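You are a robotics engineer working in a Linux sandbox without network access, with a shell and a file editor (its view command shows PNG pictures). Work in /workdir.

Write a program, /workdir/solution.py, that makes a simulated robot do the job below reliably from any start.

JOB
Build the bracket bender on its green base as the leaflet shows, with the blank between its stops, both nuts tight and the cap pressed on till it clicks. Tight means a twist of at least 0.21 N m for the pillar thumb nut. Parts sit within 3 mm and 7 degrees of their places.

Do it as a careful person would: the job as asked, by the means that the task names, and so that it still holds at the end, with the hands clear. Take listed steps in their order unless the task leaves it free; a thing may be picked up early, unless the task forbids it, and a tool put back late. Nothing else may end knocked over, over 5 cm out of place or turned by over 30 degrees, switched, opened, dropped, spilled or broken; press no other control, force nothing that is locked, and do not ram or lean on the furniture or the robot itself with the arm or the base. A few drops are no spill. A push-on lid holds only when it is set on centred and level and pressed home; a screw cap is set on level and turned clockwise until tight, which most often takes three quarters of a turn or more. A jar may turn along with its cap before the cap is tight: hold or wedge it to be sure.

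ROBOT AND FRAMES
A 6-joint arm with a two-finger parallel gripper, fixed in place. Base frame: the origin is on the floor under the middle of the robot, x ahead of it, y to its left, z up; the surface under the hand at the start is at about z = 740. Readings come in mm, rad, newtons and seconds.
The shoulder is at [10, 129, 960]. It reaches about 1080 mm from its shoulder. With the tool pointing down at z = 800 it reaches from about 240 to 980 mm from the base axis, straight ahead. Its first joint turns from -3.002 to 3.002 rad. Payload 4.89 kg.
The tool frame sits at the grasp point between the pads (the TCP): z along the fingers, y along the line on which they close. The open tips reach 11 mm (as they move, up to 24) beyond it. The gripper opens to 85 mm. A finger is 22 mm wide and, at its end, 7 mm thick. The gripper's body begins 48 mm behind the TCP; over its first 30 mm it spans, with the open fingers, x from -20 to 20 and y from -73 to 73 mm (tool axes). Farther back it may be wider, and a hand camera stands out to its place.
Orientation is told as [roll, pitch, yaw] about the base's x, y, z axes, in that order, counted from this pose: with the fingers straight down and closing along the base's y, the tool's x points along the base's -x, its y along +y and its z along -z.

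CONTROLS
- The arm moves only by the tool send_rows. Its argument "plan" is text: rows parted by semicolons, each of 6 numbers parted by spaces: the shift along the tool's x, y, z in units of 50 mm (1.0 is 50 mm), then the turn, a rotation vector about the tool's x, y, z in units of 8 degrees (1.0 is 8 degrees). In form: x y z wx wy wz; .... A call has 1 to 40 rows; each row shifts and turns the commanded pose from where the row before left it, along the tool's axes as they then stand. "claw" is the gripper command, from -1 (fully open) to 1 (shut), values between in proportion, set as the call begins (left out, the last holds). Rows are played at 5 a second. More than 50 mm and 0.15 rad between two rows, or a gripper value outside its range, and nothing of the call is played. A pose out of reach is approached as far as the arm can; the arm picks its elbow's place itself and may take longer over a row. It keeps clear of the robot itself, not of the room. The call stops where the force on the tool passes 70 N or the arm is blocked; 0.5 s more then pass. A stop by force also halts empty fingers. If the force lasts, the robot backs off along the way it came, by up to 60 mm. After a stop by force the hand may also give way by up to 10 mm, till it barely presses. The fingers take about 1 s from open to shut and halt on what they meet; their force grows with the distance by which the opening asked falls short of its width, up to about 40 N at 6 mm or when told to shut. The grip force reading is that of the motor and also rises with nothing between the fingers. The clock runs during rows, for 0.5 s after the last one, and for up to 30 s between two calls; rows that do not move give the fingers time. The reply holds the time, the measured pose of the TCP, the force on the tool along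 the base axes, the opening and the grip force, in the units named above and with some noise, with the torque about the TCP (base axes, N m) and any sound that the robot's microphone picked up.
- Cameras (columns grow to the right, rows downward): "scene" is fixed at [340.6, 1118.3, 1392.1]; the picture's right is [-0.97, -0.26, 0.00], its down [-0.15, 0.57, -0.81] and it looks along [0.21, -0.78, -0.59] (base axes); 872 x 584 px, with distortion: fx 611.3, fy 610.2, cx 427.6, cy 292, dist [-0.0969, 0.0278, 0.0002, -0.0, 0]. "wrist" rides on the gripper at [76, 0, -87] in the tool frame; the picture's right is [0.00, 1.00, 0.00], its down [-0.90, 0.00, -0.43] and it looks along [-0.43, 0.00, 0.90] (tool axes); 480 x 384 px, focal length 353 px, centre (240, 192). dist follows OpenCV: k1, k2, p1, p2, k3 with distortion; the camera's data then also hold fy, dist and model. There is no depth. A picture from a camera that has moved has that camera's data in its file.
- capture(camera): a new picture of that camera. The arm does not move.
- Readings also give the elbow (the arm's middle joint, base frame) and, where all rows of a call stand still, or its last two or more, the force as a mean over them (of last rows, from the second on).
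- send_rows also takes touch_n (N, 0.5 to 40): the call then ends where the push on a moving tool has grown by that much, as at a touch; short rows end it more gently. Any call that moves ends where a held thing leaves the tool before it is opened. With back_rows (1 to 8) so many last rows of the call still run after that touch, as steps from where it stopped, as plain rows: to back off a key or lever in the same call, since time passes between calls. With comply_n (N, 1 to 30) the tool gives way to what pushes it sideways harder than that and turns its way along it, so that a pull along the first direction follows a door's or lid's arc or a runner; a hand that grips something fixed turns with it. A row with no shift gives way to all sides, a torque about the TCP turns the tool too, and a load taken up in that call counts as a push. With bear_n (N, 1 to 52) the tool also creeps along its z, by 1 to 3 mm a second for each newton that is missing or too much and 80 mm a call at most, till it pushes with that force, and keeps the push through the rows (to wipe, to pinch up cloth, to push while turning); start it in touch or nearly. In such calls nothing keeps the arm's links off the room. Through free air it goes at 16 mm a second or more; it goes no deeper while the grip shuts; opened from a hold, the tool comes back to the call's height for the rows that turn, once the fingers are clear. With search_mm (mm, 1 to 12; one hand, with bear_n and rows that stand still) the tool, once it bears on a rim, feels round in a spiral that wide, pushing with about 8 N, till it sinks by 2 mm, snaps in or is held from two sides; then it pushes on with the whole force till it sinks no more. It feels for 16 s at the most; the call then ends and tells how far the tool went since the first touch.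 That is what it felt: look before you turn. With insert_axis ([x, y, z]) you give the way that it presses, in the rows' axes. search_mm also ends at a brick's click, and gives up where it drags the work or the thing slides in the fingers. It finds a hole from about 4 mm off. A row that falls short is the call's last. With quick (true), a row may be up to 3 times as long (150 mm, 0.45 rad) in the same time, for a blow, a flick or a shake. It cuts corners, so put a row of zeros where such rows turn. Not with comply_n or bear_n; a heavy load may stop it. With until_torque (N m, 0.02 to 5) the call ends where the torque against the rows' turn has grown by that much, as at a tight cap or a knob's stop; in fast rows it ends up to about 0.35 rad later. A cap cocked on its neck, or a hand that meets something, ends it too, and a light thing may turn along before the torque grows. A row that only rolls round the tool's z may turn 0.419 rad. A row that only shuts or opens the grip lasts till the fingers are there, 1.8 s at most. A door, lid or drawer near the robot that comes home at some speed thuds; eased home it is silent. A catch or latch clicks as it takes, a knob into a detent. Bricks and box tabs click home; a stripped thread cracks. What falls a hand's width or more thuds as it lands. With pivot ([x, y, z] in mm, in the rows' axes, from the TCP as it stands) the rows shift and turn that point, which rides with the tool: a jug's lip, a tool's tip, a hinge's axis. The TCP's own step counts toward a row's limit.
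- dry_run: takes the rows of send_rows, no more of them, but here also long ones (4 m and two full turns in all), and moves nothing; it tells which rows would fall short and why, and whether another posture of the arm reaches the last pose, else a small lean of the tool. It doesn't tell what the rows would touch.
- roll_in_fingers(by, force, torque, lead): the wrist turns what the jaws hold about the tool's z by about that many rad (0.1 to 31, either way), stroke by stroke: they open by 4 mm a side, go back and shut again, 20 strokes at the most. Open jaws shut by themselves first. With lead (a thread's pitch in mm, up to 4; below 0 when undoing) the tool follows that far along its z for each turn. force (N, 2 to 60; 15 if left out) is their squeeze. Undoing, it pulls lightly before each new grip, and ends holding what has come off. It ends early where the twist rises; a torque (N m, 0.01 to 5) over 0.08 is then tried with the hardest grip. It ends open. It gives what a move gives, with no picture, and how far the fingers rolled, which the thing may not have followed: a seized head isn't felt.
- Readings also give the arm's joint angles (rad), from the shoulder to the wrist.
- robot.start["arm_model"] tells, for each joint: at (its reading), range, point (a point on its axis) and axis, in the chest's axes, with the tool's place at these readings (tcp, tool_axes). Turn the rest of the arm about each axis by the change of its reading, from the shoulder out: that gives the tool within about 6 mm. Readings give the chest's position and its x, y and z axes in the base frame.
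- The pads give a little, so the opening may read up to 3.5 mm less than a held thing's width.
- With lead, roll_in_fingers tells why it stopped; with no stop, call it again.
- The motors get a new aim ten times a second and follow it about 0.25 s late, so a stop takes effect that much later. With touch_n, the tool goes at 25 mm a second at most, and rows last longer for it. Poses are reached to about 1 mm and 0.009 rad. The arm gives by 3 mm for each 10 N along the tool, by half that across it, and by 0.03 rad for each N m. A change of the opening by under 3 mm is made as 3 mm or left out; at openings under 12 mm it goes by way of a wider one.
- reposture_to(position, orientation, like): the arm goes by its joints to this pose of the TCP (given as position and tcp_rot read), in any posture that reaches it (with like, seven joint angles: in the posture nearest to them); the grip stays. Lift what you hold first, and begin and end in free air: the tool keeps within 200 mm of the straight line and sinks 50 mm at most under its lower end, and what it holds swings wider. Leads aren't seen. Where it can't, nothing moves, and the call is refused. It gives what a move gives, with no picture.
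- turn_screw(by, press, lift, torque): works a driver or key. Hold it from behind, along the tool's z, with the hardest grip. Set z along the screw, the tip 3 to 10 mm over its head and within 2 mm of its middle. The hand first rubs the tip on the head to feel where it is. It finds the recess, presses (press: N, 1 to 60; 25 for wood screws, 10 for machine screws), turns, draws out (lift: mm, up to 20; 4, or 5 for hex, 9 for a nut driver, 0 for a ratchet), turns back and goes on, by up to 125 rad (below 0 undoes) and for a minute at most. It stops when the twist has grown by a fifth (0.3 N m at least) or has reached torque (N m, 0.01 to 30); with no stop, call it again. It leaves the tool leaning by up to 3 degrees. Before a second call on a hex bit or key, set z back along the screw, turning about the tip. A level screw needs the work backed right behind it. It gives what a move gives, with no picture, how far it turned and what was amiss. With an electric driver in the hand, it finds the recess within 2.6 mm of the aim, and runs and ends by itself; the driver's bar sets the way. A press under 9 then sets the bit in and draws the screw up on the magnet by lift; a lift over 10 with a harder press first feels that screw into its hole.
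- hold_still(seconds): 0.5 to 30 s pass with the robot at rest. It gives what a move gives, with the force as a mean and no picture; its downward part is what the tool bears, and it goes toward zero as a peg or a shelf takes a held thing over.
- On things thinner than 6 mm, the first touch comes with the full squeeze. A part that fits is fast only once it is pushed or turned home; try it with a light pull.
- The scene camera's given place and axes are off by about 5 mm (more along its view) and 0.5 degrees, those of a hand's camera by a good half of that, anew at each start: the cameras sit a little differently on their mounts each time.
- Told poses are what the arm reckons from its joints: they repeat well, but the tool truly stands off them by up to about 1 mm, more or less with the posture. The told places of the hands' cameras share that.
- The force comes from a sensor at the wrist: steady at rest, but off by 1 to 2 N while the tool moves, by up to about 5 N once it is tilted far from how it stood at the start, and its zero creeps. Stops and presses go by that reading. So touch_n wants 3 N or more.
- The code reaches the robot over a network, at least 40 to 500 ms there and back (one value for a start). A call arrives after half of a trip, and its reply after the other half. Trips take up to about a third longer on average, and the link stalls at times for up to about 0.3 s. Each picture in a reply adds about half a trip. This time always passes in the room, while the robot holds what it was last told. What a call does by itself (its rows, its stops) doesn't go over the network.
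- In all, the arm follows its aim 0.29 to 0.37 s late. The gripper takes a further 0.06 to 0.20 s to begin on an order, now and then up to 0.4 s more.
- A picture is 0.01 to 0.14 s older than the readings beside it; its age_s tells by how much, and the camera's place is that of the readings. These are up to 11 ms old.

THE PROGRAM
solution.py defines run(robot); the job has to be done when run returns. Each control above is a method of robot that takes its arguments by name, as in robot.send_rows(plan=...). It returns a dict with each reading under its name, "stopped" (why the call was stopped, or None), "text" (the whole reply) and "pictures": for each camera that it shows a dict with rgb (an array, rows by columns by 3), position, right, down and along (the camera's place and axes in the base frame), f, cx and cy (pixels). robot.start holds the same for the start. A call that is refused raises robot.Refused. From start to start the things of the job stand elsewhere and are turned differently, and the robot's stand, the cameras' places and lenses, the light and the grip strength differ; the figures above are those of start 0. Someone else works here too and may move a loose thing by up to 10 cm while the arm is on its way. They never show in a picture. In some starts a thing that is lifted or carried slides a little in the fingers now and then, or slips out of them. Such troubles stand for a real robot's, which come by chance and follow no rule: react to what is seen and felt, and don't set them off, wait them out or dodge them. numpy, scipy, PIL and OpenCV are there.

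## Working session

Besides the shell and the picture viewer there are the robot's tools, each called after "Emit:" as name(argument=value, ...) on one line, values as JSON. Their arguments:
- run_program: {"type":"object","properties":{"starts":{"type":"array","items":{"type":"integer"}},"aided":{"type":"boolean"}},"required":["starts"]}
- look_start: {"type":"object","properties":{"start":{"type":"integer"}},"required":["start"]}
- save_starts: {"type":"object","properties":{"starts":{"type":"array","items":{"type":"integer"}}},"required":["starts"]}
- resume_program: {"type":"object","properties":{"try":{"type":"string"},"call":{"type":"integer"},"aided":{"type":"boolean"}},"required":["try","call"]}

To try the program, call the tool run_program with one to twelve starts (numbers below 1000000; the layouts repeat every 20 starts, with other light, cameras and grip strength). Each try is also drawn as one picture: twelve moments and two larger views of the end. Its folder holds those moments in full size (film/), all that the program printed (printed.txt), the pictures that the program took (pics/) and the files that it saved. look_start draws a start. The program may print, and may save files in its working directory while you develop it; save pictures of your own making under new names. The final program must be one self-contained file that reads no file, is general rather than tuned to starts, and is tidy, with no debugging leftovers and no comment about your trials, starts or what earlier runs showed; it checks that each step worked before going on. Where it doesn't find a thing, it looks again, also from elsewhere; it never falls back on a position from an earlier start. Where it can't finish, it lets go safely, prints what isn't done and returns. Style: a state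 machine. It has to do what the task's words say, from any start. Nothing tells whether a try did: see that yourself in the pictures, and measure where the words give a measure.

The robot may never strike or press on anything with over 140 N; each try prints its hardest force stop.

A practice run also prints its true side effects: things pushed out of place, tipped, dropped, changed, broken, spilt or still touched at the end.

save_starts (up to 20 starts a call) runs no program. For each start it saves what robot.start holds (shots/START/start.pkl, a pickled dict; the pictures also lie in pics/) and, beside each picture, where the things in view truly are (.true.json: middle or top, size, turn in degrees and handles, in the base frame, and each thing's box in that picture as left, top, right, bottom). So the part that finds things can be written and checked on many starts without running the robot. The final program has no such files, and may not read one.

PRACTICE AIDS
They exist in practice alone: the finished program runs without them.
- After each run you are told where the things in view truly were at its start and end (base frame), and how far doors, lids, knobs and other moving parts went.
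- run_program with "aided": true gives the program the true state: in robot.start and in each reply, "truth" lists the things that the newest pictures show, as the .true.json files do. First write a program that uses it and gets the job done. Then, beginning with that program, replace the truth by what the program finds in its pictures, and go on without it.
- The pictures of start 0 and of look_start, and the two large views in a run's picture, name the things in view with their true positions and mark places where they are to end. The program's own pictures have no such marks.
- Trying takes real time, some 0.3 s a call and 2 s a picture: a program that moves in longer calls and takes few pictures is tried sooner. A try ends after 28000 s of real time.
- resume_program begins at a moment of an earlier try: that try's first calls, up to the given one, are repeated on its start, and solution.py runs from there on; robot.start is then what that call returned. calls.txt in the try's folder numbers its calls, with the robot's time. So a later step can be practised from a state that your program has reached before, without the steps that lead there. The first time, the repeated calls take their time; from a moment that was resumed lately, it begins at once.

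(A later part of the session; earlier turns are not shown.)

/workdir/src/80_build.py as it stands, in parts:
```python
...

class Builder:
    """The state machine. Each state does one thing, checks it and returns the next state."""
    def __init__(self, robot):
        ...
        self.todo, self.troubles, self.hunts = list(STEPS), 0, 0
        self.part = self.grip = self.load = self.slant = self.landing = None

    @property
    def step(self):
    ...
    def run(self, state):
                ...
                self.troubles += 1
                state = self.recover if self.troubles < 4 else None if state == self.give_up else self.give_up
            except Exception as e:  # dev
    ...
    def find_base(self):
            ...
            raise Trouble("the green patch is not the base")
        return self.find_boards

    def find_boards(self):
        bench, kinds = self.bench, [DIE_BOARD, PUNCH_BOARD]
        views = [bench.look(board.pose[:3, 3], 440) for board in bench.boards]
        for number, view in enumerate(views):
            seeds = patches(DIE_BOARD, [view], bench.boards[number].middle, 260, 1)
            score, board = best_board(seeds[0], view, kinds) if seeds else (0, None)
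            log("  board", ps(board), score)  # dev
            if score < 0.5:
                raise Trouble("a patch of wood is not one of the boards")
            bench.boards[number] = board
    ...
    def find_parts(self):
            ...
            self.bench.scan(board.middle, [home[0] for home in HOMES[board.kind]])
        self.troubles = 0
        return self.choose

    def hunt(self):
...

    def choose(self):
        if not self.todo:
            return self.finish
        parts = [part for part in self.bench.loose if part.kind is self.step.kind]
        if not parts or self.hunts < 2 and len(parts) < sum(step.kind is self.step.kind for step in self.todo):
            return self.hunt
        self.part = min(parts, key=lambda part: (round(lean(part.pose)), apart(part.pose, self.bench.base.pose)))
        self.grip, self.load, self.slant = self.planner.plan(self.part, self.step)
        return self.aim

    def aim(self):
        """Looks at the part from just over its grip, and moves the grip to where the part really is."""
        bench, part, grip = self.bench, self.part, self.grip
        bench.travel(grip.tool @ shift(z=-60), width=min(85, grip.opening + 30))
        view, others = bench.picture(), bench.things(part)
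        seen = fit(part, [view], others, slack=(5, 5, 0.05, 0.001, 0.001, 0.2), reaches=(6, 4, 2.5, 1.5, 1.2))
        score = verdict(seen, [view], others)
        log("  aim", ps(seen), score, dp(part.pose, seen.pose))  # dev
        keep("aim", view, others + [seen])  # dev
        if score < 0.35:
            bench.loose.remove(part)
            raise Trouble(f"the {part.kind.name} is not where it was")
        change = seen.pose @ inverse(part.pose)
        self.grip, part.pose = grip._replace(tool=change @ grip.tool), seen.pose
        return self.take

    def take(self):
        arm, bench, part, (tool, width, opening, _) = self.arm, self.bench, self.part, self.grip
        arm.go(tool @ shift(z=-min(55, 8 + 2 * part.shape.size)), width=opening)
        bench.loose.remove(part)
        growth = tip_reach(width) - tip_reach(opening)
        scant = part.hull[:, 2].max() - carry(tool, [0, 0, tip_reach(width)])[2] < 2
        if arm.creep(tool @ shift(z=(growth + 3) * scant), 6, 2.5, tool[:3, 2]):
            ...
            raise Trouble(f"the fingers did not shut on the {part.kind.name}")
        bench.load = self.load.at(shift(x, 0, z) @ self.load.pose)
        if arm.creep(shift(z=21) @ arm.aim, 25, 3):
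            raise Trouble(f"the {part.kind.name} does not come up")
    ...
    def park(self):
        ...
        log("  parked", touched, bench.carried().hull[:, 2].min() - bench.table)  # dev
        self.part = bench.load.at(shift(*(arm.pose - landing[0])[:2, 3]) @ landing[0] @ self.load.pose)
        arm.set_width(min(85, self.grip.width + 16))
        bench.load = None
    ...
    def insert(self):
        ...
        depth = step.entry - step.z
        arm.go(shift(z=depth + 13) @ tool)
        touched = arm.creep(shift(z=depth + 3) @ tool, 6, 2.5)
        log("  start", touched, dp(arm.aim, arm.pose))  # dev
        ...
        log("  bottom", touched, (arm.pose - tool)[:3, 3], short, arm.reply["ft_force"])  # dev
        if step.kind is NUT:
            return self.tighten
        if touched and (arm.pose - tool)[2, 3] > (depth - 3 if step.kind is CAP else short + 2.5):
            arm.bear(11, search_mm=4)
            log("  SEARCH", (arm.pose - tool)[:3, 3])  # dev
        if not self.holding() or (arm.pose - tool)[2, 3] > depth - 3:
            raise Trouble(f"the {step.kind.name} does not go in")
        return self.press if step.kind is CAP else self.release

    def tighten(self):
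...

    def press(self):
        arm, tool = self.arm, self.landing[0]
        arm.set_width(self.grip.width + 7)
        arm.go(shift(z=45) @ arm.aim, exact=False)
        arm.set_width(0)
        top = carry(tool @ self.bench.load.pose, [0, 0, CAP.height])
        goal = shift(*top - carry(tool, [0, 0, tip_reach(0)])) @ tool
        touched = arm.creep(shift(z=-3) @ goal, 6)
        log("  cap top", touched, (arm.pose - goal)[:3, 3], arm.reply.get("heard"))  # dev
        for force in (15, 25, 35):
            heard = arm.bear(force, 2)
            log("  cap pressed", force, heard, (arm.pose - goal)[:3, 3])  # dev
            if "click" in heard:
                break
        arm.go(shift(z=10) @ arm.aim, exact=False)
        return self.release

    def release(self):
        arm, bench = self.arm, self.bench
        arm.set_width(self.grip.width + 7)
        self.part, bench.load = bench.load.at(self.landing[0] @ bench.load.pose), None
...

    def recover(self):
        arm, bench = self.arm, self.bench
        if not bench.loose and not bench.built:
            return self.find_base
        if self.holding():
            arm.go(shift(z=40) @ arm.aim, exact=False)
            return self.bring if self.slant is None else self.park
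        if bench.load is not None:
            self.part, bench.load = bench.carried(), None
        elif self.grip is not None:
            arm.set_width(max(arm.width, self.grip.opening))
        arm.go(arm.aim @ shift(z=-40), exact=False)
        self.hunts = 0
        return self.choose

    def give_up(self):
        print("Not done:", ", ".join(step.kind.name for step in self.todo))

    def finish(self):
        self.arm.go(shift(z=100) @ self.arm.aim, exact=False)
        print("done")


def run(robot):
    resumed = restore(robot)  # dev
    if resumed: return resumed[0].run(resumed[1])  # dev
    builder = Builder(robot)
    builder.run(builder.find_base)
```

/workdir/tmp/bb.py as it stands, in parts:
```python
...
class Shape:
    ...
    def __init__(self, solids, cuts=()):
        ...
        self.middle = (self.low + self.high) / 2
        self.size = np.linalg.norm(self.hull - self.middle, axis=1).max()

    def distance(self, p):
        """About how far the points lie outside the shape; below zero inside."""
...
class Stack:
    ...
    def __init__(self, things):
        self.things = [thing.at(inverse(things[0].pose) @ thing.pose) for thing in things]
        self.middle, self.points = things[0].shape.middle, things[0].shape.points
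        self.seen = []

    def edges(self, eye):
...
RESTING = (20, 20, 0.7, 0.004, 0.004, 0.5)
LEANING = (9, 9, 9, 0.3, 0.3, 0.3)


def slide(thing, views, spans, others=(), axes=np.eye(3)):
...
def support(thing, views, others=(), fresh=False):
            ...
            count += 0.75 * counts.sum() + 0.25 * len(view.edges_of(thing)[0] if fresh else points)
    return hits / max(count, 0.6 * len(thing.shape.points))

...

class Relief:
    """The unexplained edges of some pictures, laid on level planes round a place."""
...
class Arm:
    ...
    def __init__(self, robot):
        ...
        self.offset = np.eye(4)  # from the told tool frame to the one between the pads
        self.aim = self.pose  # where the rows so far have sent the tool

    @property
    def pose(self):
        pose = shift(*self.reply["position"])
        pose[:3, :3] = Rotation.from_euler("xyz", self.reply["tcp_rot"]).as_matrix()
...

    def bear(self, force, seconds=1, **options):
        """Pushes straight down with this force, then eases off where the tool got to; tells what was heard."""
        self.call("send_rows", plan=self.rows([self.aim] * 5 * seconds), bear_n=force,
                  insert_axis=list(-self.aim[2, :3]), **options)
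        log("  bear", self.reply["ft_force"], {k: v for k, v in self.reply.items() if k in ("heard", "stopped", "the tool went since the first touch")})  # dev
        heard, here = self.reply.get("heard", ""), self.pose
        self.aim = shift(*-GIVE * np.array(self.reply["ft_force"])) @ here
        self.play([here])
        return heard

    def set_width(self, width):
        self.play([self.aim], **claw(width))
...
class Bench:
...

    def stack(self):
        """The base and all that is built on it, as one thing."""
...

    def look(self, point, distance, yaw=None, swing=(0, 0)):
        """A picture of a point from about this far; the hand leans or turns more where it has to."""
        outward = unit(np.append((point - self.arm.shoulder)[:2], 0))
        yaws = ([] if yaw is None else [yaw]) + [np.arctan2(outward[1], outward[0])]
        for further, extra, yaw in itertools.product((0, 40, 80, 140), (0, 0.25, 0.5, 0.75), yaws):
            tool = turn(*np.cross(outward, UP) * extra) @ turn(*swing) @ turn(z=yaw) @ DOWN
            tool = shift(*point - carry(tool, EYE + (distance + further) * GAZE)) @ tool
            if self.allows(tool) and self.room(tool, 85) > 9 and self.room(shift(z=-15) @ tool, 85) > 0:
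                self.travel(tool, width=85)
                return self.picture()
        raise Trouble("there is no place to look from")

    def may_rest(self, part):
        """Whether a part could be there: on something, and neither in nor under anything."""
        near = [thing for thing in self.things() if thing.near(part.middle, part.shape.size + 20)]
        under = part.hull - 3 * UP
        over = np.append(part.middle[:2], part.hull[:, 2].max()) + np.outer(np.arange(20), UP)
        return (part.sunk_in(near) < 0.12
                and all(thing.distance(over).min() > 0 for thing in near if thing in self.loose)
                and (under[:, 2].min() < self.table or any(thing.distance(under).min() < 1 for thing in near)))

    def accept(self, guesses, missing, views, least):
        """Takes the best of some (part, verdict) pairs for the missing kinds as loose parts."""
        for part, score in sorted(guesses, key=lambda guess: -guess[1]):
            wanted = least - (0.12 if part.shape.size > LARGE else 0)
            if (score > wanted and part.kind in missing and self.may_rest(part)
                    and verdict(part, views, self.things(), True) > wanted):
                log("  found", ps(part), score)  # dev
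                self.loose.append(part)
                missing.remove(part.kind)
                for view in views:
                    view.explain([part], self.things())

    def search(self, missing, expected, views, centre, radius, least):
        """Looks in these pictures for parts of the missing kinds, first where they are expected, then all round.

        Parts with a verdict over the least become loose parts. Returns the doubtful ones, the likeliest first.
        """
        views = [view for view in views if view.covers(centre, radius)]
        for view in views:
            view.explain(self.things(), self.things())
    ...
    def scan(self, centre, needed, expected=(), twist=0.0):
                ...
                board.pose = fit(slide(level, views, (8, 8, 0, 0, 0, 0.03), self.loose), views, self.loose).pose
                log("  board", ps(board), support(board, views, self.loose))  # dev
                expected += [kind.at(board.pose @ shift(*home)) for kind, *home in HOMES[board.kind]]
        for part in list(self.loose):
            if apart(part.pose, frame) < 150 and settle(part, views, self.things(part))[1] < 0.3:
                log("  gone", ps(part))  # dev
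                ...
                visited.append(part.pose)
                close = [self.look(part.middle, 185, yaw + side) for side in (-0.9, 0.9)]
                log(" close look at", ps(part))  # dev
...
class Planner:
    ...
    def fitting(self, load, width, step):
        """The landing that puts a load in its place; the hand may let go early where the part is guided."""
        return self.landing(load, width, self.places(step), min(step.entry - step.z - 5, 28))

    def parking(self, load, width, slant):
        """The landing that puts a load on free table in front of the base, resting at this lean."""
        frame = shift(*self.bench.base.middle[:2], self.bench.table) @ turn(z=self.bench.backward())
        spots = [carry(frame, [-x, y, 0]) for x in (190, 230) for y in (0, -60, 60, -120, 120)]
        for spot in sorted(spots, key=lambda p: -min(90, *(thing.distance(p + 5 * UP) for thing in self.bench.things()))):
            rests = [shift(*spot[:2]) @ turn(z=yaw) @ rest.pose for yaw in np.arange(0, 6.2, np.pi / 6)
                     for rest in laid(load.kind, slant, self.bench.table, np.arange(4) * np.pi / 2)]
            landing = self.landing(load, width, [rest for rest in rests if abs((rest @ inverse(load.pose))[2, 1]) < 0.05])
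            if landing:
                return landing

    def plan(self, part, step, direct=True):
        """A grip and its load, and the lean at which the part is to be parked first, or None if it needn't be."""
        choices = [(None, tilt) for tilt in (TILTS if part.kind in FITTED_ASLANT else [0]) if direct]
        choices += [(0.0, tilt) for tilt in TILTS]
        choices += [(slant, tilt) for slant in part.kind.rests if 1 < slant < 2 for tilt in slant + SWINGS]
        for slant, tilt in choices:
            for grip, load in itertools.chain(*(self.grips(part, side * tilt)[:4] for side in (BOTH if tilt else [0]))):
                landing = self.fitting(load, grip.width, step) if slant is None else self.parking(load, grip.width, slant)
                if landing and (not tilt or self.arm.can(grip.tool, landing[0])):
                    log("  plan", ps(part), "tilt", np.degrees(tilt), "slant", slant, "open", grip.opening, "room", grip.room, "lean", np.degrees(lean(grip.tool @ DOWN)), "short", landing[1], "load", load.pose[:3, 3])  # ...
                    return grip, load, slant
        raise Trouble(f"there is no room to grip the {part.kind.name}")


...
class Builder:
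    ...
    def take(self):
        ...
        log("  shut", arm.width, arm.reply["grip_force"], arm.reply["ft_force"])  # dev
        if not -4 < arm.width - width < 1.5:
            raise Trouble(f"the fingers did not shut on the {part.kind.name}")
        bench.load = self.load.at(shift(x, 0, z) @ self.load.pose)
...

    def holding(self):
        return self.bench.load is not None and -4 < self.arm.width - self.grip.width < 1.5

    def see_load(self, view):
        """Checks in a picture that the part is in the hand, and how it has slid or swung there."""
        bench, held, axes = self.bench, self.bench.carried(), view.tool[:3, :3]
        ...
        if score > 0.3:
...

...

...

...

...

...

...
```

```bash
cd /workdir/tmp; python - <<'E'
from ed import *
# ---- finding
sub('40_find','''class Relief:''','''def polish(part, views, others):
    """The part, or a clearly better fit of it from starts that lean a little to each side."""
    slant = min(0.25, 4.5 / part.shape.size)
    starts = [part.at(nudged(part.pose, slant * np.array([0, 0, 0, x, y, 0]), part.middle))
              for x, y in ((0, 0), (1, 0), (-1, 0), (0, 1), (0, -1))]
    tried = [fit(start, views, others, (3, 3, 3, 0.2, 0.2, 0.2), (4, 3, 2, 1.5, 1.2)) for start in starts]
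    best = max(tried, key=lambda guess: support(guess, views, others))
    log("  polish", ps(part), support(part, views, others), "->", ps(best), support(best, views, others))  # dev
    return trued(best) if support(best, views, others) > support(part, views, others) + 0.06 else part


class Relief:''')
sub('60_bench','''                log("  found", ps(part), score)  # dev
''','''                if score < 0.7:
                    part = polish(part, [view for view in views if view.covers(part.middle, 0)], self.things())
                log("  found", ps(part), score)  # dev
''')
func('60_bench','look','''
    def look(self, point, distance, yaw=None, swing=(0, 0)):
        """A picture of a point from about this far; the hand leans or turns more where it has to."""
        outward = unit(np.append((point - self.arm.shoulder)[:2], 0))
        yaws = ([] if yaw is None else [yaw]) + [np.arctan2(outward[1], outward[0])]
        for further, extra, yaw in itertools.product((0, 40, 80, 140, 220), (0, 0.25, 0.5, 0.75, -0.3), yaws):
            tool = turn(*np.cross(outward, UP) * extra) @ turn(*swing) @ turn(z=yaw) @ DOWN
            tool = shift(*point - carry(tool, EYE + (distance + further) * GAZE)) @ tool
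            if self.allows(tool) and self.room(tool, 85) > 9 and self.room(shift(z=-15) @ tool, 85) > 0:
                self.travel(tool, width=85)
                break
        else: log("  no place to look from", point)  # dev
        return self.picture()

    def look_round(self, point):
        """Close pictures of a point from two sides."""
        return [self.look(point, 185, self.backward() + side) for side in (-0.9, 0.9)]

    def seek_base(self):
        """Finds the base again, with all that is built on it; tells whether it did."""
        view = self.look(self.base.middle, 400, self.backward())
        stack, others = self.stack(), self.things(self.base, *self.built)
        turns = [stack.at(shift(*-stack.middle[:2]) @ nudged(stack.pose, np.r_[0, 0, 0, 0, 0, yaw], stack.middle))
                 for yaw in spread(-0.6, 0.6, 0.05)]
        seeds = [stack, *itertools.islice(Relief([view], stack.middle, 260, 2.0).peaks(turns), 3)]
        best = max((fit(slide(seed, [view], (5, 5, 0, 0, 0, 0.04)), [view], slack=SLIDING) for seed in seeds),
                   key=lambda guess: support(guess, [view]))
        log("  seek base", support(best, [view]), dp(stack.pose, best.pose))  # dev
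        keep("seek", view, others + [self.base] + self.built)  # dev
        if support(best, [view]) > 0.4:
            self.move_base(best.pose)
        return support(best, [view]) > 0.4

    def seek_board(self, board, kinds):
        """Finds a board, of one of these kinds, near where it is thought to be; tells whether it did."""
        view = self.look(board.pose[:3, 3], 440)
        seeds = patches(DIE_BOARD, [view], board.middle, 260, 1)
        score, seen = best_board(seeds[0], view, kinds) if seeds else (0, None)
        log("  board", ps(seen) if seen else None, score)  # dev
        if score > 0.5:
            board.shape, board.pose, board.kind = seen.shape, seen.pose, seen.kind
        return score > 0.5
''')
sub('40_find','LEANING = (9, 9, 9, 0.3, 0.3, 0.3)\n','LEANING = (9, 9, 9, 0.3, 0.3, 0.3)\nSLIDING = (5, 5, 0.05, 0.0003, 0.0003, 0.2)\n')
sub('60_bench','close = [self.look(part.middle, 185, yaw + side) for side in (-0.9, 0.9)]','close = self.look_round(part.middle)')
sub('60_bench','''                log("  board", ps(board), support(board, views, self.loose))  # dev
''','''                log("  board", ps(board), support(board, views, self.loose))  # dev
                if support(board, views, self.loose) < 0.25 and self.seek_board(board, [board.kind]):
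                    board.pose = fit(slide(board, views, (5, 5, 0, 0, 0, 0.02), self.loose), views, self.loose).pose
''')
func('80_build','find_boards','''
    def find_boards(self):
        kinds = [DIE_BOARD, PUNCH_BOARD]
        for board in self.bench.boards:
            if not self.bench.seek_board(board, kinds):
                raise Trouble("a patch of wood is not one of the boards")
            kinds.remove(board.kind)
        return self.find_leaflet
''')
# ---- arm
sub('50_arm','''        self.aim = self.pose  # where the rows so far have sent the tool
''','''        self.aim = self.pose  # where the rows so far have sent the tool
        self.heard = ""
''')
sub('50_arm','''        self.aim = self.pose
        return self.reply["stopped"]
''','''        self.aim = self.pose
        self.heard += self.reply.get("heard") or ""
        log("  HEARD", self.reply["heard"], self.reply["stopped"]) if self.reply.get("heard") else 0  # dev
        return self.reply["stopped"]
''')
func('50_arm','bear','''
    def bear(self, force, seconds=1, **options):
        """Pushes straight down with this force, then eases off where the tool got to."""
        stopped = self.call("send_rows", plan=self.rows([self.aim] * 5 * seconds), bear_n=force,
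                            insert_axis=list(-self.aim[2, :3]), **options)
        log("  bear", self.reply["ft_force"], {k: v for k, v in self.reply.items() if k in ("heard", "stopped", "the tool went since the first touch")})  # dev
        here = self.pose
        if not stopped:
            self.aim = shift(*-GIVE * np.array(self.reply["ft_force"])) @ here
        self.play([here])
''')
# ---- job
sub('80_build','''        self.part = self.grip = self.load = self.slant = self.landing = None
''','''        self.part = self.grip = self.load = self.slant = self.landing = None
        self.ready, self.studied, self.taken = False, [], False
''')
sub('80_build','state = self.recover if self.troubles < 4 else None if state == self.give_up else self.give_up','state = None if state == self.give_up else self.recover if self.troubles < 9 else self.give_up')
sub('80_build','''        self.troubles = 0
        return self.choose
''','''        self.ready, self.troubles = True, 0
        return self.choose
''')
func('80_build','choose','''
    def choose(self):
        """Picks the part for the next step, and a grip on it."""
        if not self.todo:
            return self.finish
        parts = [part for part in self.bench.loose if part.kind is self.step.kind]
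        if not parts or self.hunts < 2 and len(parts) < sum(step.kind is self.step.kind for step in self.todo):
            return self.hunt
        for self.part in sorted(parts, key=lambda part: (round(lean(part.pose)), apart(part.pose, self.bench.base.pose))):
            if self.part not in self.studied and (self.troubles or lean(self.part.pose) > 0.02):
                return self.study
            plan = self.planner.plan(self.part, self.step)
            if plan:
                self.grip, self.load, self.slant = plan
                return self.aim
        self.bench.loose.remove(self.part)
        raise Trouble(f"there is no room to grip the {self.part.kind.name}")

    def study(self):
        """Takes a close look at a part that lies or leans."""
        bench, part = self.bench, self.part
        views, others = bench.look_round(part.middle), bench.things(part)
        seen = polish(settle(part, views, others)[0], views, others)
        log("  study", ps(seen), verdict(seen, views, others))  # dev
        [keep("study", v, others + [seen]) for v in views]  # dev
        if verdict(seen, views, others) < 0.35:
            bench.loose.remove(part)
            raise Trouble(f"the {part.kind.name} is not where it was")
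        part.pose = seen.pose
        self.studied.append(part)
        return self.choose
''')
sub('70_grips','''        raise Trouble(f"there is no room to grip the {part.kind.name}")
''','')
sub('80_build','''        bench.load = self.load.at(shift(x, 0, z) @ self.load.pose)
''','''        bench.load, self.taken = self.load.at(shift(x, 0, z) @ self.load.pose), True
''')
sub('80_build','''        arm.go(shift(z=depth + 13) @ tool)
''','''        arm.heard = ""
        arm.go(shift(z=depth + 13) @ tool)
''')
sub('80_build','''        if step.kind is NUT:
            return self.tighten
        if touched and (arm.pose - tool)[2, 3] > (depth - 3 if step.kind is CAP else short + 2.5):
            arm.bear(11, search_mm=4)
            log("  SEARCH", (arm.pose - tool)[:3, 3])  # dev
        if not self.holding() or (arm.pose - tool)[2, 3] > depth - 3:
            raise Trouble(f"the {step.kind.name} does not go in")
        return self.press if step.kind is CAP else self.release
''','''        if touched and self.holding() and (arm.pose - tool)[2, 3] > {CAP: 8.5, NUT: 11}.get(step.kind, short + 2.5):
            arm.bear(11, search_mm=4)
            log("  SEARCH", (arm.pose - tool)[:3, 3])  # dev
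        if not self.holding() or (arm.pose - tool)[2, 3] > depth - 3:
            raise Trouble(f"the {step.kind.name} does not go in")
        if step.kind is NUT and not touched:
            raise Trouble("the nut has missed its thread")
        return {CAP: self.press, NUT: self.screw}.get(step.kind, self.release)
''')
func('80_build','tighten','''
    def screw(self):
        """Runs the nut down its thread till the twist rises."""
        arm, rolled = self.arm, 0.0
        self.part, self.bench.load = self.bench.load.at(self.landing[0] @ self.bench.load.pose), None
        while rolled < 70:
            stopped = arm.call("roll_in_fingers", by=20, force=15, torque=TWIST, lead=PITCH)
            rolled += max(arm.reply["fingers rolled"], 1)
            log("  roll", (arm.pose - self.landing[0])[:3, 3], arm.width, rolled, stopped, arm.reply["strokes"])  # dev
            if stopped and "twist" in stopped:
                return self.try_nut
            if stopped:
                break
        raise Trouble("the nut does not run tight")

    def try_nut(self):
        """Measures the twist that the nut holds against a slow turn."""
        arm = self.arm
        arm.set_width(0)
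        start, before = arm.aim, arm.reply["ft_torque"][2]
        stopped = arm.play([start @ turn(z=0.012 * k) for k in range(1, 41)], until_torque=0.25)
        log("  try", stopped, arm.width, before, arm.reply["ft_torque"], dp(start, arm.pose))  # dev
        arm.call("hold_still", seconds=1)  # dev
        log("  still", arm.reply["ft_torque"], arm.reply["ft_force"], dp(start, arm.pose))  # dev
        arm.set_width(self.grip.width + 10)
        if not stopped:
            return self.screw
        arm.go(shift(z=45) @ arm.aim, exact=False)
        return self.check
''')
func('80_build','press','''
    def press(self):
        """Lets go of the cap and pushes it home with the shut finger tips."""
        arm, bench = self.arm, self.bench
        self.part, bench.load = bench.load.at(self.landing[0] @ bench.load.pose), None
        arm.set_width(self.grip.width + 7)
        arm.go(arm.aim @ shift(z=-45), exact=False)
        top = hand_down(*carry(self.part.pose, [0, 0, CAP.height + tip_reach(0)]), heading(arm.aim @ DOWN))
        arm.go(shift(z=20) @ top, width=0)
        touched = arm.creep(shift(z=-3) @ top, 6)
        log("  cap top", touched, (arm.pose - top)[:3, 3])  # dev
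        for force in (15, 25, 35):
            if touched and not clicked(arm.heard):
                arm.bear(force, 2)
                log("  cap pressed", force, arm.heard, (arm.pose - top)[:3, 3])  # dev
        arm.go(shift(z=30) @ top, exact=False)
        if not clicked(arm.heard):
            raise Trouble("the cap did not click")
        return self.check
''')
sub('80_build','''class Builder:''','''TWIST, PITCH = 0.3, 1.25  # of the thumb nuts


def clicked(sounds):
    return "click" in sounds or "snap" in sounds


class Builder:''')
func('80_build','check','''
    def judge(self, views):
        """The step's part as the pictures show it, in its place or stuck above it, and whether it is in its place."""
        bench, others = self.bench, self.bench.things()
        part = self.step.kind.at(min(self.planner.places(self.step),
                                     key=lambda pose: abs(pose - self.part.pose)[:3, :3].sum()))
        play = 1.0 if part.kind in (PLATE, BLANK) else 0.3
        seated = fit(part, views, others, slack=(play, play, 0.3, 0.002, 0.002, 0.02))
        raised = slide(part.at(shift(z=22) @ part.pose), views, (0, 0, 22, 0, 0, 0), others)
        raised = fit(raised, views, others, slack=(play, play, 3, 0.05, 0.05, 0.02))
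        low, high = (verdict(guess, views, others) for guess in (seated, raised))
        log("  check", low, dp(part.pose, seated.pose), "raised", high, dp(part.pose, raised.pose))  # dev
        [keep("check", v, others + [seated]) for v in views]  # dev
        if high > max(0.4, low + 0.05) and raised.middle[2] - part.middle[2] > 3:
            return raised, False
        return (part.at(shift(*(seated.middle - part.middle)[:2]) @ part.pose), True) if low > 0.33 else (None, False)

    def check(self):
        """Looks whether the part sits in its place, and from two sides if the first picture leaves a doubt."""
        arm, bench = self.arm, self.bench
        tool, width = shift(z=15) @ arm.aim, min(85, self.grip.width + 40)
        arm.go(tool, width=width if bench.room(tool, width) > 3 else None)
        views = [bench.picture()]
        self.see_base(views, self.part)
        part, seated = self.judge(views)
        if not seated:
            views = bench.look_round(self.part.middle)
            self.see_base(views, self.part)
            part, seated = self.judge(views)
        if not seated:
            raise Trouble(f"the {self.step.kind.name} is not in its place")
        return self.tick_off(part)

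    def tick_off(self, part):
        self.bench.built.append(part)
        self.todo.pop(0)
        self.part, self.taken, self.troubles, self.hunts = None, False, 0, 0
        return self.choose
''')
func('80_build','recover','''
    def recover(self):
        """Gets the hand clear after a step that did not work; a part that it still holds gets another try."""
        arm, bench = self.arm, self.bench
        self.studied = []
        if not self.ready:
            return self.find_base
        if self.holding() and not arm.creep(shift(z=40) @ arm.aim, 25, 4) and self.holding():
            if self.troubles % 2 == 0:
                self.slant = 0.0
            return self.bring if self.slant is None else self.park
        if bench.load is not None:
            self.part, bench.load = bench.carried(), None
        if self.grip is not None and arm.width < self.grip.width + 4:
            arm.set_width(self.grip.width + 7)
        arm.go(arm.aim @ shift(z=-min(40, max(5, bench.table + 230 - arm.aim[2, 3]))), exact=False)
        self.hunts = 0
        return self.review if self.taken else self.choose

    def review(self):
        """Looks whether the base has been moved, and whether a part that was let go is in its place after all."""
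        bench, step = self.bench, self.step
        if not bench.seek_base():
            raise Trouble("the base is not in sight")
        self.taken = False
        views = bench.look_round(carry(self.planner.places(step)[0], step.kind.shape.middle))
        part, seated = self.judge(views)
        if seated and step.kind not in (NUT, CAP):
            return self.tick_off(part)
        if part is not None:
            bench.loose.append(part)
        return self.choose
''')
sub('80_build','''        self.part = bench.load.at(shift(*(arm.pose - landing[0])[:2, 3]) @ landing[0] @ self.load.pose)
''','''        self.part = bench.load.at(shift(*(arm.pose - landing[0])[:2, 3]) @ landing[0] @ self.load.pose)
''')
E
cd ..; ./build.sh dev; python tmp/lint.py; grep -n "def park" -A22 src/80_build.py
```

```text
234:    def park(self):
235-        """Puts the part down on free table, where it can be gripped better."""
236-        arm, bench = self.arm, self.bench
237-        landing = self.planner.parking(bench.load, self.grip.width, self.slant)
238-        if landing is None:
239-            raise Trouble("there is no free table")
240-        bench.travel(shift(z=20) @ landing[0])
241-        self.see_load(bench.picture())
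242-        low = bench.carried().hull[:, 2].min() - bench.table
243-        touched = arm.creep(shift(z=-low - 3) @ arm.aim, 5)
244-        log("  parked", touched, bench.carried().hull[:, 2].min() - bench.table)  # dev
245-        self.part = bench.load.at(shift(*(arm.pose - landing[0])[:2, 3]) @ landing[0] @ self.load.pose)
246-        arm.set_width(min(85, self.grip.width + 16))
247-        bench.load = None
248-        bench.loose.append(self.part)
249-        arm.go(arm.aim @ shift(z=-50), exact=False)
250-        return self.choose
251-
252-    def bring(self):
253-        """Takes the part over its place and looks at both."""
254-        bench, step = self.bench, self.step
255-        landing = self.planner.fitting(bench.load, self.grip.width, step)
256-        if landing is None:
```

```bash
cd /workdir/tmp; cat > t34.py <<'E'
from vv import *
def ratio(thing,v,others):
    points, halves = v.edges_of(thing, others)
    if not len(points): return 0,0
    miss, strength = v.find_edges(points, across(halves), 1.6)
    return (strength ** 2 / (strength ** 2 + 0.06 ** 2) * np.exp(-(miss / 1.1) ** 2)).mean(), len(points)
print(len(BASE.shape.points))
for f in sys.argv[1:]:
    k=0
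    for p in sorted(glob.glob('/workdir/runs/%s/v0*_*.pkl'%f)):
        n=int(p.split('/')[-1][1:4])
        if not ('load' in p) or n>58: continue
        v=lv(f,n); base=[t for t in v.things if t.kind is BASE][0]
        built=[t for t in v.things[:-1] if t.kind.band and base.near(t.middle,1)]
        others=[t for t in v.things if t is not base and t not in built]
        st=Thing(Stack([base]+built),base.pose)
        a=fit(st,[v],others,slack=(.7,.7,0.05,3e-4,3e-4,0.004),reaches=(2.5,2,1.5,1.2))
        wrong=[]
        for d in ((15,0,0),(0,15,0),(-30,20,0),(40,-40,0)):
            w=st.at(st.pose@shift(*d)); w=fit(slide(w,[v],(8,8,0,0,0,.05),others),[v],others,slack=(.7,.7,0.05,3e-4,3e-4,0.004),reaches=(2.5,2,1.5,1.2)); wrong.append(ratio(w,v,others)[0])
        print(n,v.things[-1].kind.name,'%.2f %d'%ratio(a,v,others),np.round(wrong,2))
E
python t34.py 015_start22 015_start23
```

```text
642
16 dowel 0.66 280 [0.26 0.16 0.18 0.09]
19 dowel 0.78 136 [0.42 0.13 0.06 0.14]
22 die 0.82 69 [0.66 0.2  0.12 0.17]
25 stop 0.72 323 [0.34 0.26 0.18 0.13]
28 stop 0.66 413 [0.33 0.34 0.14 0.18]
31 blank 0.72 179 [0.27 0.27 0.21 0.22]
34 spring seat 0.79 476 [0.25 0.36 0.14 0.22]
37 spring seat 0.79 432 [0.32 0.35 0.16 0.2 ]
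40 spring 0.80 505 [0.37 0.31 0.22 0.23]
43 spring 0.75 410 [0.35 0.38 0.16 0.26]
46 plate 0.76 147 [0.32 0.38 0.3  0.16]
49 bush 0.80 442 [0.37 0.3  0.16 0.21]
52 bush 0.77 278 [0.2  0.25 0.12 0.23]
55 punch 0.75 322 [0.34 0.36 0.2  0.15]
58 washer 0.79 478 [0.41 0.36 0.22 0.23]
16 dowel 0.56 285 [0.23 0.16 0.08 0.1 ]
19 dowel 0.72 151 [0.34 0.17 0.09 0.13]
22 die 0.62 59 [0.5  0.2  0.2  0.18]
25 stop 0.67 318 [0.2  0.2  0.18 0.16]
28 stop 0.54 403 [0.26 0.18 0.12 0.15]
31 blank 0.68 177 [0.19 0.24 0.1  0.16]
34 spring seat 0.71 501 [0.29 0.3  0.14 0.2 ]
37 spring seat 0.62 436 [0.24 0.34 0.1  0.12]
40 spring 0.74 513 [0.35 0.33 0.19 0.16]
43 spring 0.68 513 [0.33 0.38 0.14 0.12]
46 plate 0.65 157 [0.29 0.32 0.26 0.17]
49 bush 0.61 447 [0.3  0.29 0.19 0.12]
52 bush 0.56 284 [0.29 0.3  0.12 0.09]
55 punch 0.65 316 [0.25 0.22 0.2  0.16]
58 washer 0.65 472 [0.33 0.34 0.18 0.24]
```

```bash
cd /workdir/tmp; python - <<'E'
from ed import *
sub('10_shapes','''        self.size = np.linalg.norm(self.hull - self.middle, axis=1).max()
''','''        self.size = np.linalg.norm(self.hull - self.middle, axis=1).max()
        self.enough = 0.6 * len(self.points)  # how many edge points tell this shape from another
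''')
sub('10_shapes','''        self.middle, self.points = things[0].shape.middle, things[0].shape.points
        self.seen = []
''','''        self.middle, self.enough, self.seen = things[0].shape.middle, 50, []
''')
sub('40_find','0.6 * len(thing.shape.points))','thing.shape.enough)')
E
cd ..; ./build.sh; cd tmp; cat > t35.py <<'E'
from vv import *
for f in sys.argv[1:]:
    ns=[int(p.split('/')[-1][1:4]) for p in sorted(glob.glob('/workdir/runs/%s/v0*_check.pkl'%f))][:15]
    for k,n in enumerate(ns):
        v=lv(f,n); base=[t for t in v.things if t.kind is BASE][0]
        out=[]
        for j,others in ((k,v.things[:-1]),(k+1,v.things),(k+2,v.things)):
            st=STEPS[j]; part=st.kind.at(base.pose@shift(st.x,0,st.z))
            if len(v.edges_of(part,others)[0])<0.6*len(v.edges_of(part)[0])+5 or not v.shows(part.middle[None]).all(): continue
            seated=fit(part,[v],others,slack=(.3,.3,.3,.002,.002,.02))
            v.mask[:]=255; v.explain(others,others)
            out.append('%s %s %.2f fresh %.2f col %d'%('TRUE' if j==k else 'absent',st.kind.name,support(seated,[v],others),support(seated,[v],others,True),has_colour(seated,[v],others)))
        print(n,' | '.join(out))
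E
python t35.py 015_start22 015_start23
```

```text
17 TRUE dowel 0.75 fresh 0.63 col 1 | absent dowel 0.12 fresh 0.04 col 0 | absent die 0.14 fresh 0.07 col 0
20 TRUE dowel 0.72 fresh 0.60 col 1 | absent die 0.10 fresh 0.05 col 0
23 TRUE die 0.63 fresh 0.53 col 1 | absent stop 0.33 fresh 0.09 col 0
26 absent blank 0.26 fresh 0.02 col 1
29 absent blank 0.16 fresh 0.05 col 1 | absent spring seat 0.20 fresh 0.06 col 0
32 TRUE blank 0.86 fresh 0.00 col 1
35 TRUE spring seat 0.80 fresh 0.59 col 1 | absent spring 0.31 fresh 0.10 col 0
38 TRUE spring seat 0.69 fresh 0.45 col 1 | absent spring 0.27 fresh 0.11 col 0
41 TRUE spring 0.77 fresh 0.40 col 1 | absent plate 0.16 fresh 0.02 col 0
44 TRUE spring 0.82 fresh 0.32 col 1
47 TRUE plate 0.52 fresh 0.21 col 1 | absent bush 0.20 fresh 0.00 col 1
50 TRUE bush 0.55 fresh 0.00 col 1 | absent punch 0.23 fresh 0.00 col 0
53 TRUE bush 0.55 fresh 0.00 col 1
56 TRUE punch 0.52 fresh 0.00 col 1 | absent washer 0.50 fresh 0.00 col 0
59 TRUE washer 0.84 fresh 0.00 col 1 | absent nut 0.18 fresh 0.00 col 1
17 TRUE dowel 0.59 fresh 0.50 col 1 | absent dowel 0.09 fresh 0.03 col 0 | absent die 0.10 fresh 0.06 col 0
20 TRUE dowel 0.61 fresh 0.52 col 1 | absent die 0.09 fresh 0.06 col 0
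23 TRUE die 0.63 fresh 0.52 col 1 | absent stop 0.21 fresh 0.10 col 0
26 absent blank 0.26 fresh 0.00 col 1
29 absent blank 0.11 fresh 0.00 col 1 | absent spring seat 0.19 fresh 0.05 col 0
32 TRUE blank 0.77 fresh 0.01 col 1
35 TRUE spring seat 0.69 fresh 0.51 col 1 | absent spring 0.25 fresh 0.09 col 0
38 absent spring 0.17 fresh 0.07 col 0
41 TRUE spring 0.60 fresh 0.32 col 1 | absent plate 0.14 fresh 0.03 col 0
44 TRUE spring 0.72 fresh 0.52 col 1
47 TRUE plate 0.50 fresh 0.24 col 1
50 TRUE bush 0.46 fresh 0.00 col 1 | absent punch 0.16 fresh 0.00 col 0
53 TRUE bush 0.45 fresh 0.00 col 1
56 TRUE punch 0.46 fresh 0.00 col 1 | absent washer 0.42 fresh 0.00 col 0
59 TRUE washer 0.67 fresh 0.00 col 1 | absent nut 0.27 fresh 0.00 col 1
```

```bash
cd /workdir/tmp; python - <<'E'
from ed import *
func('70_grips','parking','''
    def parking(self, load, width, slant):
        """The landing that puts a load on free table, at this lean if it can; the thin blank goes on its rails."""
        bench, kind = self.bench, load.kind
        if kind is BLANK:
            return self.landing(load, width, [home.pose @ turn(z=spin) for home in bench.homes()
                                              if home.kind is kind for spin in spins(kind)])
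        frame = shift(*bench.base.middle[:2], bench.table + 5) @ turn(z=bench.backward())
        spots = [carry(frame, [-x, y, 0]) for x in (200, 240) for y in (0, -60, 60, -120, 120)]
        free = [min(70 + kind.shape.size, *(thing.distance(spot) for thing in bench.things())) for spot in spots]
        spots = [spots[k] for k in np.argsort(-np.array(free), kind="stable")[:5] if free[k] > kind.shape.size + 8]
        for slant, spot in itertools.product([slant, *(rest for rest in kind.rests if rest != slant)], spots):
            rests = [shift(*spot[:2]) @ turn(z=yaw) @ rest.pose for yaw in np.arange(0, 6.2, np.pi / 6)
                     for rest in laid(kind, slant, bench.table, np.arange(4) * np.pi / 2)]
            landing = self.landing(load, width, [rest for rest in rests if abs((rest @ inverse(load.pose))[2, 1]) < 0.1])
            if landing:
                return landing
''')
sub('70_grips','''                landing = self.fitting(load, grip.width, step) if slant is None else self.parking(load, grip.width, slant)
''','''                landing = self.fitting(load, grip.width, step) if slant is None else self.parking(load, grip.width, [slant])
''')
sub('70_grips','def parking(self, load, width, slant):\n        """The landing that puts a load on free table, at this lean if it can; the thin blank goes on its rails."""','def parking(self, load, width, slants):\n        """The landing that puts a load on free table at one of these leans; the thin blank goes on its rails."""')
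sub('70_grips','itertools.product([slant, *(rest for rest in kind.rests if rest != slant)], spots)','itertools.product(slants, spots)')
sub('60_bench','''    def stack(self):''','''    def homes(self, *boards):
        """The parts where the boards offer them."""
        return [kind.at(board.pose @ shift(*home)) for board in boards or self.boards for kind, *home in HOMES[board.kind]]

    def stack(self):''')
sub('60_bench','expected += [kind.at(board.pose @ shift(*home)) for kind, *home in HOMES[board.kind]]','expected += self.homes(board)')
sub('60_bench','''                self.travel(tool, width=85)
                break
''','''                self.travel(tool, width=None if self.load else 85)
                break
''')
sub('60_bench','''        stack, others = self.stack(), self.things(self.base, *self.built)
''','''        view.screens += [self.carried()] if self.load else []
        stack = self.stack()
''')
sub('60_bench','keep("seek", view, others + [self.base] + self.built)','keep("seek", view, self.things())')
sub('60_bench','''        if support(best, [view]) > 0.4:
            self.move_base(best.pose)
        return support(best, [view]) > 0.4
''','''        if support(best, [view]) < 0.42:
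            raise Trouble("the base is not in sight")
        self.move_base(best.pose)
''')
sub('60_bench','"""Finds the base again, with all that is built on it; tells whether it did."""','"""Finds the base again, with all that is built on it."""')
sub('80_build','''        if score > 0.3:
            bench.move_base(seen.pose)
''','''        if score < 0.4:
            raise Trouble("the base is not where it was")
        bench.move_base(seen.pose)
''')
sub('80_build','''                guide.pose = seen.pose
        return score
''','''                guide.pose = seen.pose
''')
func('80_build','park','''
    def put_down(self):
        """Sets the part down on free table and lets go of it."""
        arm, bench = self.arm, self.bench
        for height in (25, 8):
            landing = self.planner.parking(bench.load, self.grip.width, [self.slant or 0.0, *bench.load.kind.rests])
            if landing is None:
                raise Trouble("there is no free table")
            rest = bench.load.at(landing[0] @ bench.load.pose)
            if height > 10:
                bench.travel(shift(z=height) @ landing[0])
                self.see_load(bench.picture())
        bench.travel(shift(z=10) @ landing[0]) if arm.miss(landing[0]) > 60 else arm.go(shift(z=10) @ landing[0])
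        touched = arm.creep(shift(z=-3) @ landing[0], 4)
        log("  parked", touched, (arm.pose - landing[0])[:3, 3], arm.reply["ft_force"])  # dev
        if touched:
            arm.play([shift(z=3) @ arm.aim, shift(z=0.3) @ arm.pose])
        arm.set_width(min(85, self.grip.width + 16))
        self.part, bench.load, self.taken = rest, None, False
        bench.loose.append(rest)
        arm.go(arm.aim @ shift(z=-50), exact=False)

    def park(self):
        """Puts the part where it can be gripped better."""
        self.put_down()
        return self.choose
''')
sub('80_build','''        if landing is None:
            raise Trouble(f"the hand has no room to fit the {step.kind.name}")
''','''        if landing is None:
            return self.park
''')
sub('80_build','''        self.landing = place @ inverse(bench.load.pose), short
        return self.insert
''','''        landing = self.planner.landing(bench.load, self.grip.width, [place], self.planner.spare(step))
        if landing is None:
            raise Trouble(f"the {step.kind.name} has slid too far in the fingers")
        self.part, self.landing = bench.load.at(place), landing
        return self.insert
''')
sub('70_grips','''        return self.landing(load, width, self.places(step), min(step.entry - step.z - 5, 28))
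''','''        return self.landing(load, width, self.places(step), self.spare(step))

    def spare(self, step):
        """How far over its place a part may be let go."""
        return min(step.entry - step.z - 5, 28)
''')
sub('70_grips','"""The landing that puts a load in its place; the hand may let go early where the part is guided."""','"""The landing that puts a load in its place."""')
sub('80_build','''        self.part, self.bench.load = self.bench.load.at(self.landing[0] @ self.bench.load.pose), None
        while''','''        self.bench.load = None
        while''')
sub('80_build','''        self.part, bench.load = bench.load.at(self.landing[0] @ bench.load.pose), None
        arm.set_width(self.grip.width + 7)
        arm.go(arm.aim @ shift(z=-45), exact=False)
        top = hand_down(*carry(self.part.pose, [0, 0, CAP.height + tip_reach(0)]), heading(arm.aim @ DOWN))
        arm.go(shift(z=20) @ top, width=0)
''','''        top = carry(self.planner.places(self.step)[0], [0, 0, CAP.height + tip_reach(0)])
        top = hand_down(*top, heading(arm.aim @ DOWN))
        arm.go(shift(z=25) @ top, width=0)
''')
sub('80_build','''        """Lets go of the cap and pushes it home with the shut finger tips."""
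        arm, bench = self.arm, self.bench
''','''        """Pushes the cap home with the shut finger tips."""
        arm = self.arm
''')
sub('80_build','return {CAP: self.press, NUT: self.screw}.get(step.kind, self.release)','return self.screw if step.kind is NUT else self.release')
func('80_build','release','''
    def release(self):
        self.arm.set_width(self.grip.width + 7)
        self.bench.load = None
        self.arm.go(self.arm.aim @ shift(z=-45), exact=False)
        return self.press if self.step.kind is CAP else self.check
''')
sub('80_build','low > 0.33','low > 0.35')
func('80_build','recover','''
    def recover(self):
        """Gets the hand clear after a step that did not work; a part that it still holds gets another try."""
        arm, bench = self.arm, self.bench
        self.studied = []
        if not self.ready:
            return self.find_base
        if self.holding() and not arm.creep(shift(z=self.clearance()) @ arm.aim, 20, 4) and self.holding():
            bench.seek_base()
            return self.bring if self.slant is None and self.troubles % 3 else self.park
        if bench.load is not None:
            self.part, bench.load = bench.carried(), None
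        self.clear_hand()
        self.hunts = 0
        return self.review if self.taken else self.choose

    def clearance(self):
        """How far the hand has to rise for a part in it to come off the pillars."""
        return max(5, self.bench.base.hull[:, 2].max() + 10 - self.bench.carried().hull[:, 2].min())

    def clear_hand(self):
        arm = self.arm
        if self.grip is not None and arm.width < self.grip.width + 4 and arm.width > 1:
            arm.set_width(self.grip.width + 7)
        arm.go(arm.aim @ shift(z=-np.clip(self.bench.table + 200 - arm.aim[2, 3], 5, 45)), exact=False)
''')
func('80_build','review','''
    def review(self):
        """Looks whether the base has been moved, and whether a part that was let go is in its place after all."""
        bench, step = self.bench, self.step
        bench.seek_base()
        part, seated = self.judge(bench.look_round(carry(self.planner.places(step)[0], step.kind.shape.middle)))
        if part is not None and step.kind in (NUT, CAP) and (inverse(bench.base.pose) @ part.pose)[2, 3] < step.z + 10:
            self.part = part
            return self.press if step.kind is CAP else self.regrip
        if seated:
            return self.tick_off(part)
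        if part is not None:
            bench.loose.append(part)
        self.taken = False
        return self.choose

    def regrip(self):
        """Sets the open fingers round a nut that is on its thread."""
        for self.grip, _ in self.planner.grips(self.part, 0)[:1]:
            self.bench.travel(shift(z=35) @ self.grip.tool, width=self.grip.opening)
            if not self.arm.creep(self.grip.tool, 6, 2.5):
                return self.screw
        raise Trouble("the fingers do not get round the nut")
''')
func('80_build','give_up','''
    def give_up(self):
        """Tells what is left to do and lets go safely."""
        print("Not done:", ", ".join(step.kind.name for step in self.todo))
        if self.holding():
            self.put_down()
        self.clear_hand()
''')
func('80_build','finish','''
    def finish(self):
        self.arm.go(shift(z=80) @ self.arm.aim, exact=False)
        print("The bender is built: both nuts are tight and the cap has clicked.")
''')
sub('80_build','''            log("  roll", (arm.pose - self.landing[0])[:3, 3],''','''            log("  roll", arm.pose[:3, 3],''')
E
cd ..; ./build.sh dev; python tmp/lint.py; cat tmp/t17.py
```

```text
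# offline planner test on the surveyed layouts
from dl import *
import bb
big=pickle.load(open('tmp/big.pkl','rb')); loose=pickle.load(open('tmp/loose.pkl','rb'))
class R: pass
for st in map(int,sys.argv[1:]):
    V,base,d=sv(st); r=R(); r.start=pickle.load(open('shots/%d/start.pkl'%(st%20),'rb')); arm=Arm(r); arm.can=lambda *a:True
    b=Bench(arm); b.base=base; b.table=base.pose[2,3]-18; *b.boards,b.leaflet=[KN[n].at(p) for n,p in big[st]]; b.loose=[KN[n].at(p) for n,p in loose[st]]; P=Planner(b)
    for step in STEPS:
        t0=time.time(); parts=[p for p in b.loose if p.kind is step.kind]
        if not parts: print('no',step.kind.name)
        else:
            part=parts[0]
            try:
                g,l,s=P.plan(part,step)
            except Trouble as e: print('TROUBLE',e,ps(part))
            b.loose.remove(part)
        b.built.append(step.kind.at(P.places(step)[0])); 
        if time.time()-t0>2: print('   %.1fs'%(time.time()-t0))
```

```bash
cd /workdir/tmp; python - <<'E'
from ed import *
func('80_build','holding','''
    def holding(self):
        return self.bench.load is not None and self.arm.width > 1

    def well_gripped(self):
        return -4 < self.arm.width - self.grip.width < 1.5
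''')
sub('80_build','''        if not -4 < arm.width - width < 1.5:
''','''        if not self.well_gripped():
''')
sub('80_build','''        self.see_load(view)
        self.see_base([view], bench.carried())
''','''        self.see_load(view)
        if not self.well_gripped():
            return self.park
        self.see_base([view], bench.carried())
''')
func('80_build','put_down','''
    def put_down(self):
        """Sets the part down on free table and lets go of it."""
        arm, bench = self.arm, self.bench
        for looked in (False, True):
            landing = self.planner.parking(bench.load, arm.width, [self.slant or 0.0, *bench.load.kind.rests])
            if landing is None:
                raise Trouble("there is no free table")
            tool, rest = landing[0], bench.load.at(landing[0] @ bench.load.pose)
            bench.travel(shift(z=25) @ tool) if arm.miss(tool) > 60 else arm.go(shift(z=25) @ tool)
            if not looked:
                self.see_load(bench.picture())
        touched = arm.creep(shift(z=-3) @ tool, 4)
        log("  parked", touched, (arm.pose - tool)[:3, 3], arm.reply["ft_force"])  # dev
        arm.set_width(min(85, arm.width + 16))
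        self.part, bench.load, self.taken = rest, None, False
        bench.loose.append(rest)
        arm.go(arm.aim @ shift(z=-50), exact=False)
''')
func('80_build','clear_hand','''
    def clear_hand(self):
        arm = self.arm
        if arm.width > 1 and arm.reply["grip_force"] > 5:
            arm.set_width(min(85, arm.width + 7))
        arm.go(arm.aim @ shift(z=-np.clip(self.bench.table + 200 - arm.aim[2, 3], 5, 45)), exact=False)
''')
E
cd ..; ./build.sh dev; python tmp/lint.py; cat > tmp/sm.py <<'E'
# sm.py run-number : one line per try plus its troubles
import sys,glob,re
for f in sorted(glob.glob('/workdir/runs/%s_*'%sys.argv[1])):
    try: L=open(f+'/log.txt').read().split('\n')
    except FileNotFoundError: continue
    st=[l for l in L if re.match(r'[A-Z_]+ t=',l)]
    print('==',f.split('/')[-1],st[-1] if st else '')
    cur=''
    for l in L:
        if re.match(r'[A-Z_]+ t=',l):
            cur=l
            if l.startswith(('PARK','HUNT','REGRIP')): print('    ',re.sub(r' cpu=\d+','',l))
        if l.startswith(('TROUBLE','  SEARCH','Traceback','  floor')) or 'Error' in l or ('HEARD' in l and 'snap' not in l): print('    ',re.sub(r' cpu=\d+','',cur),'>>',l.strip()[:110])
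E
```

```text
(no output)
```

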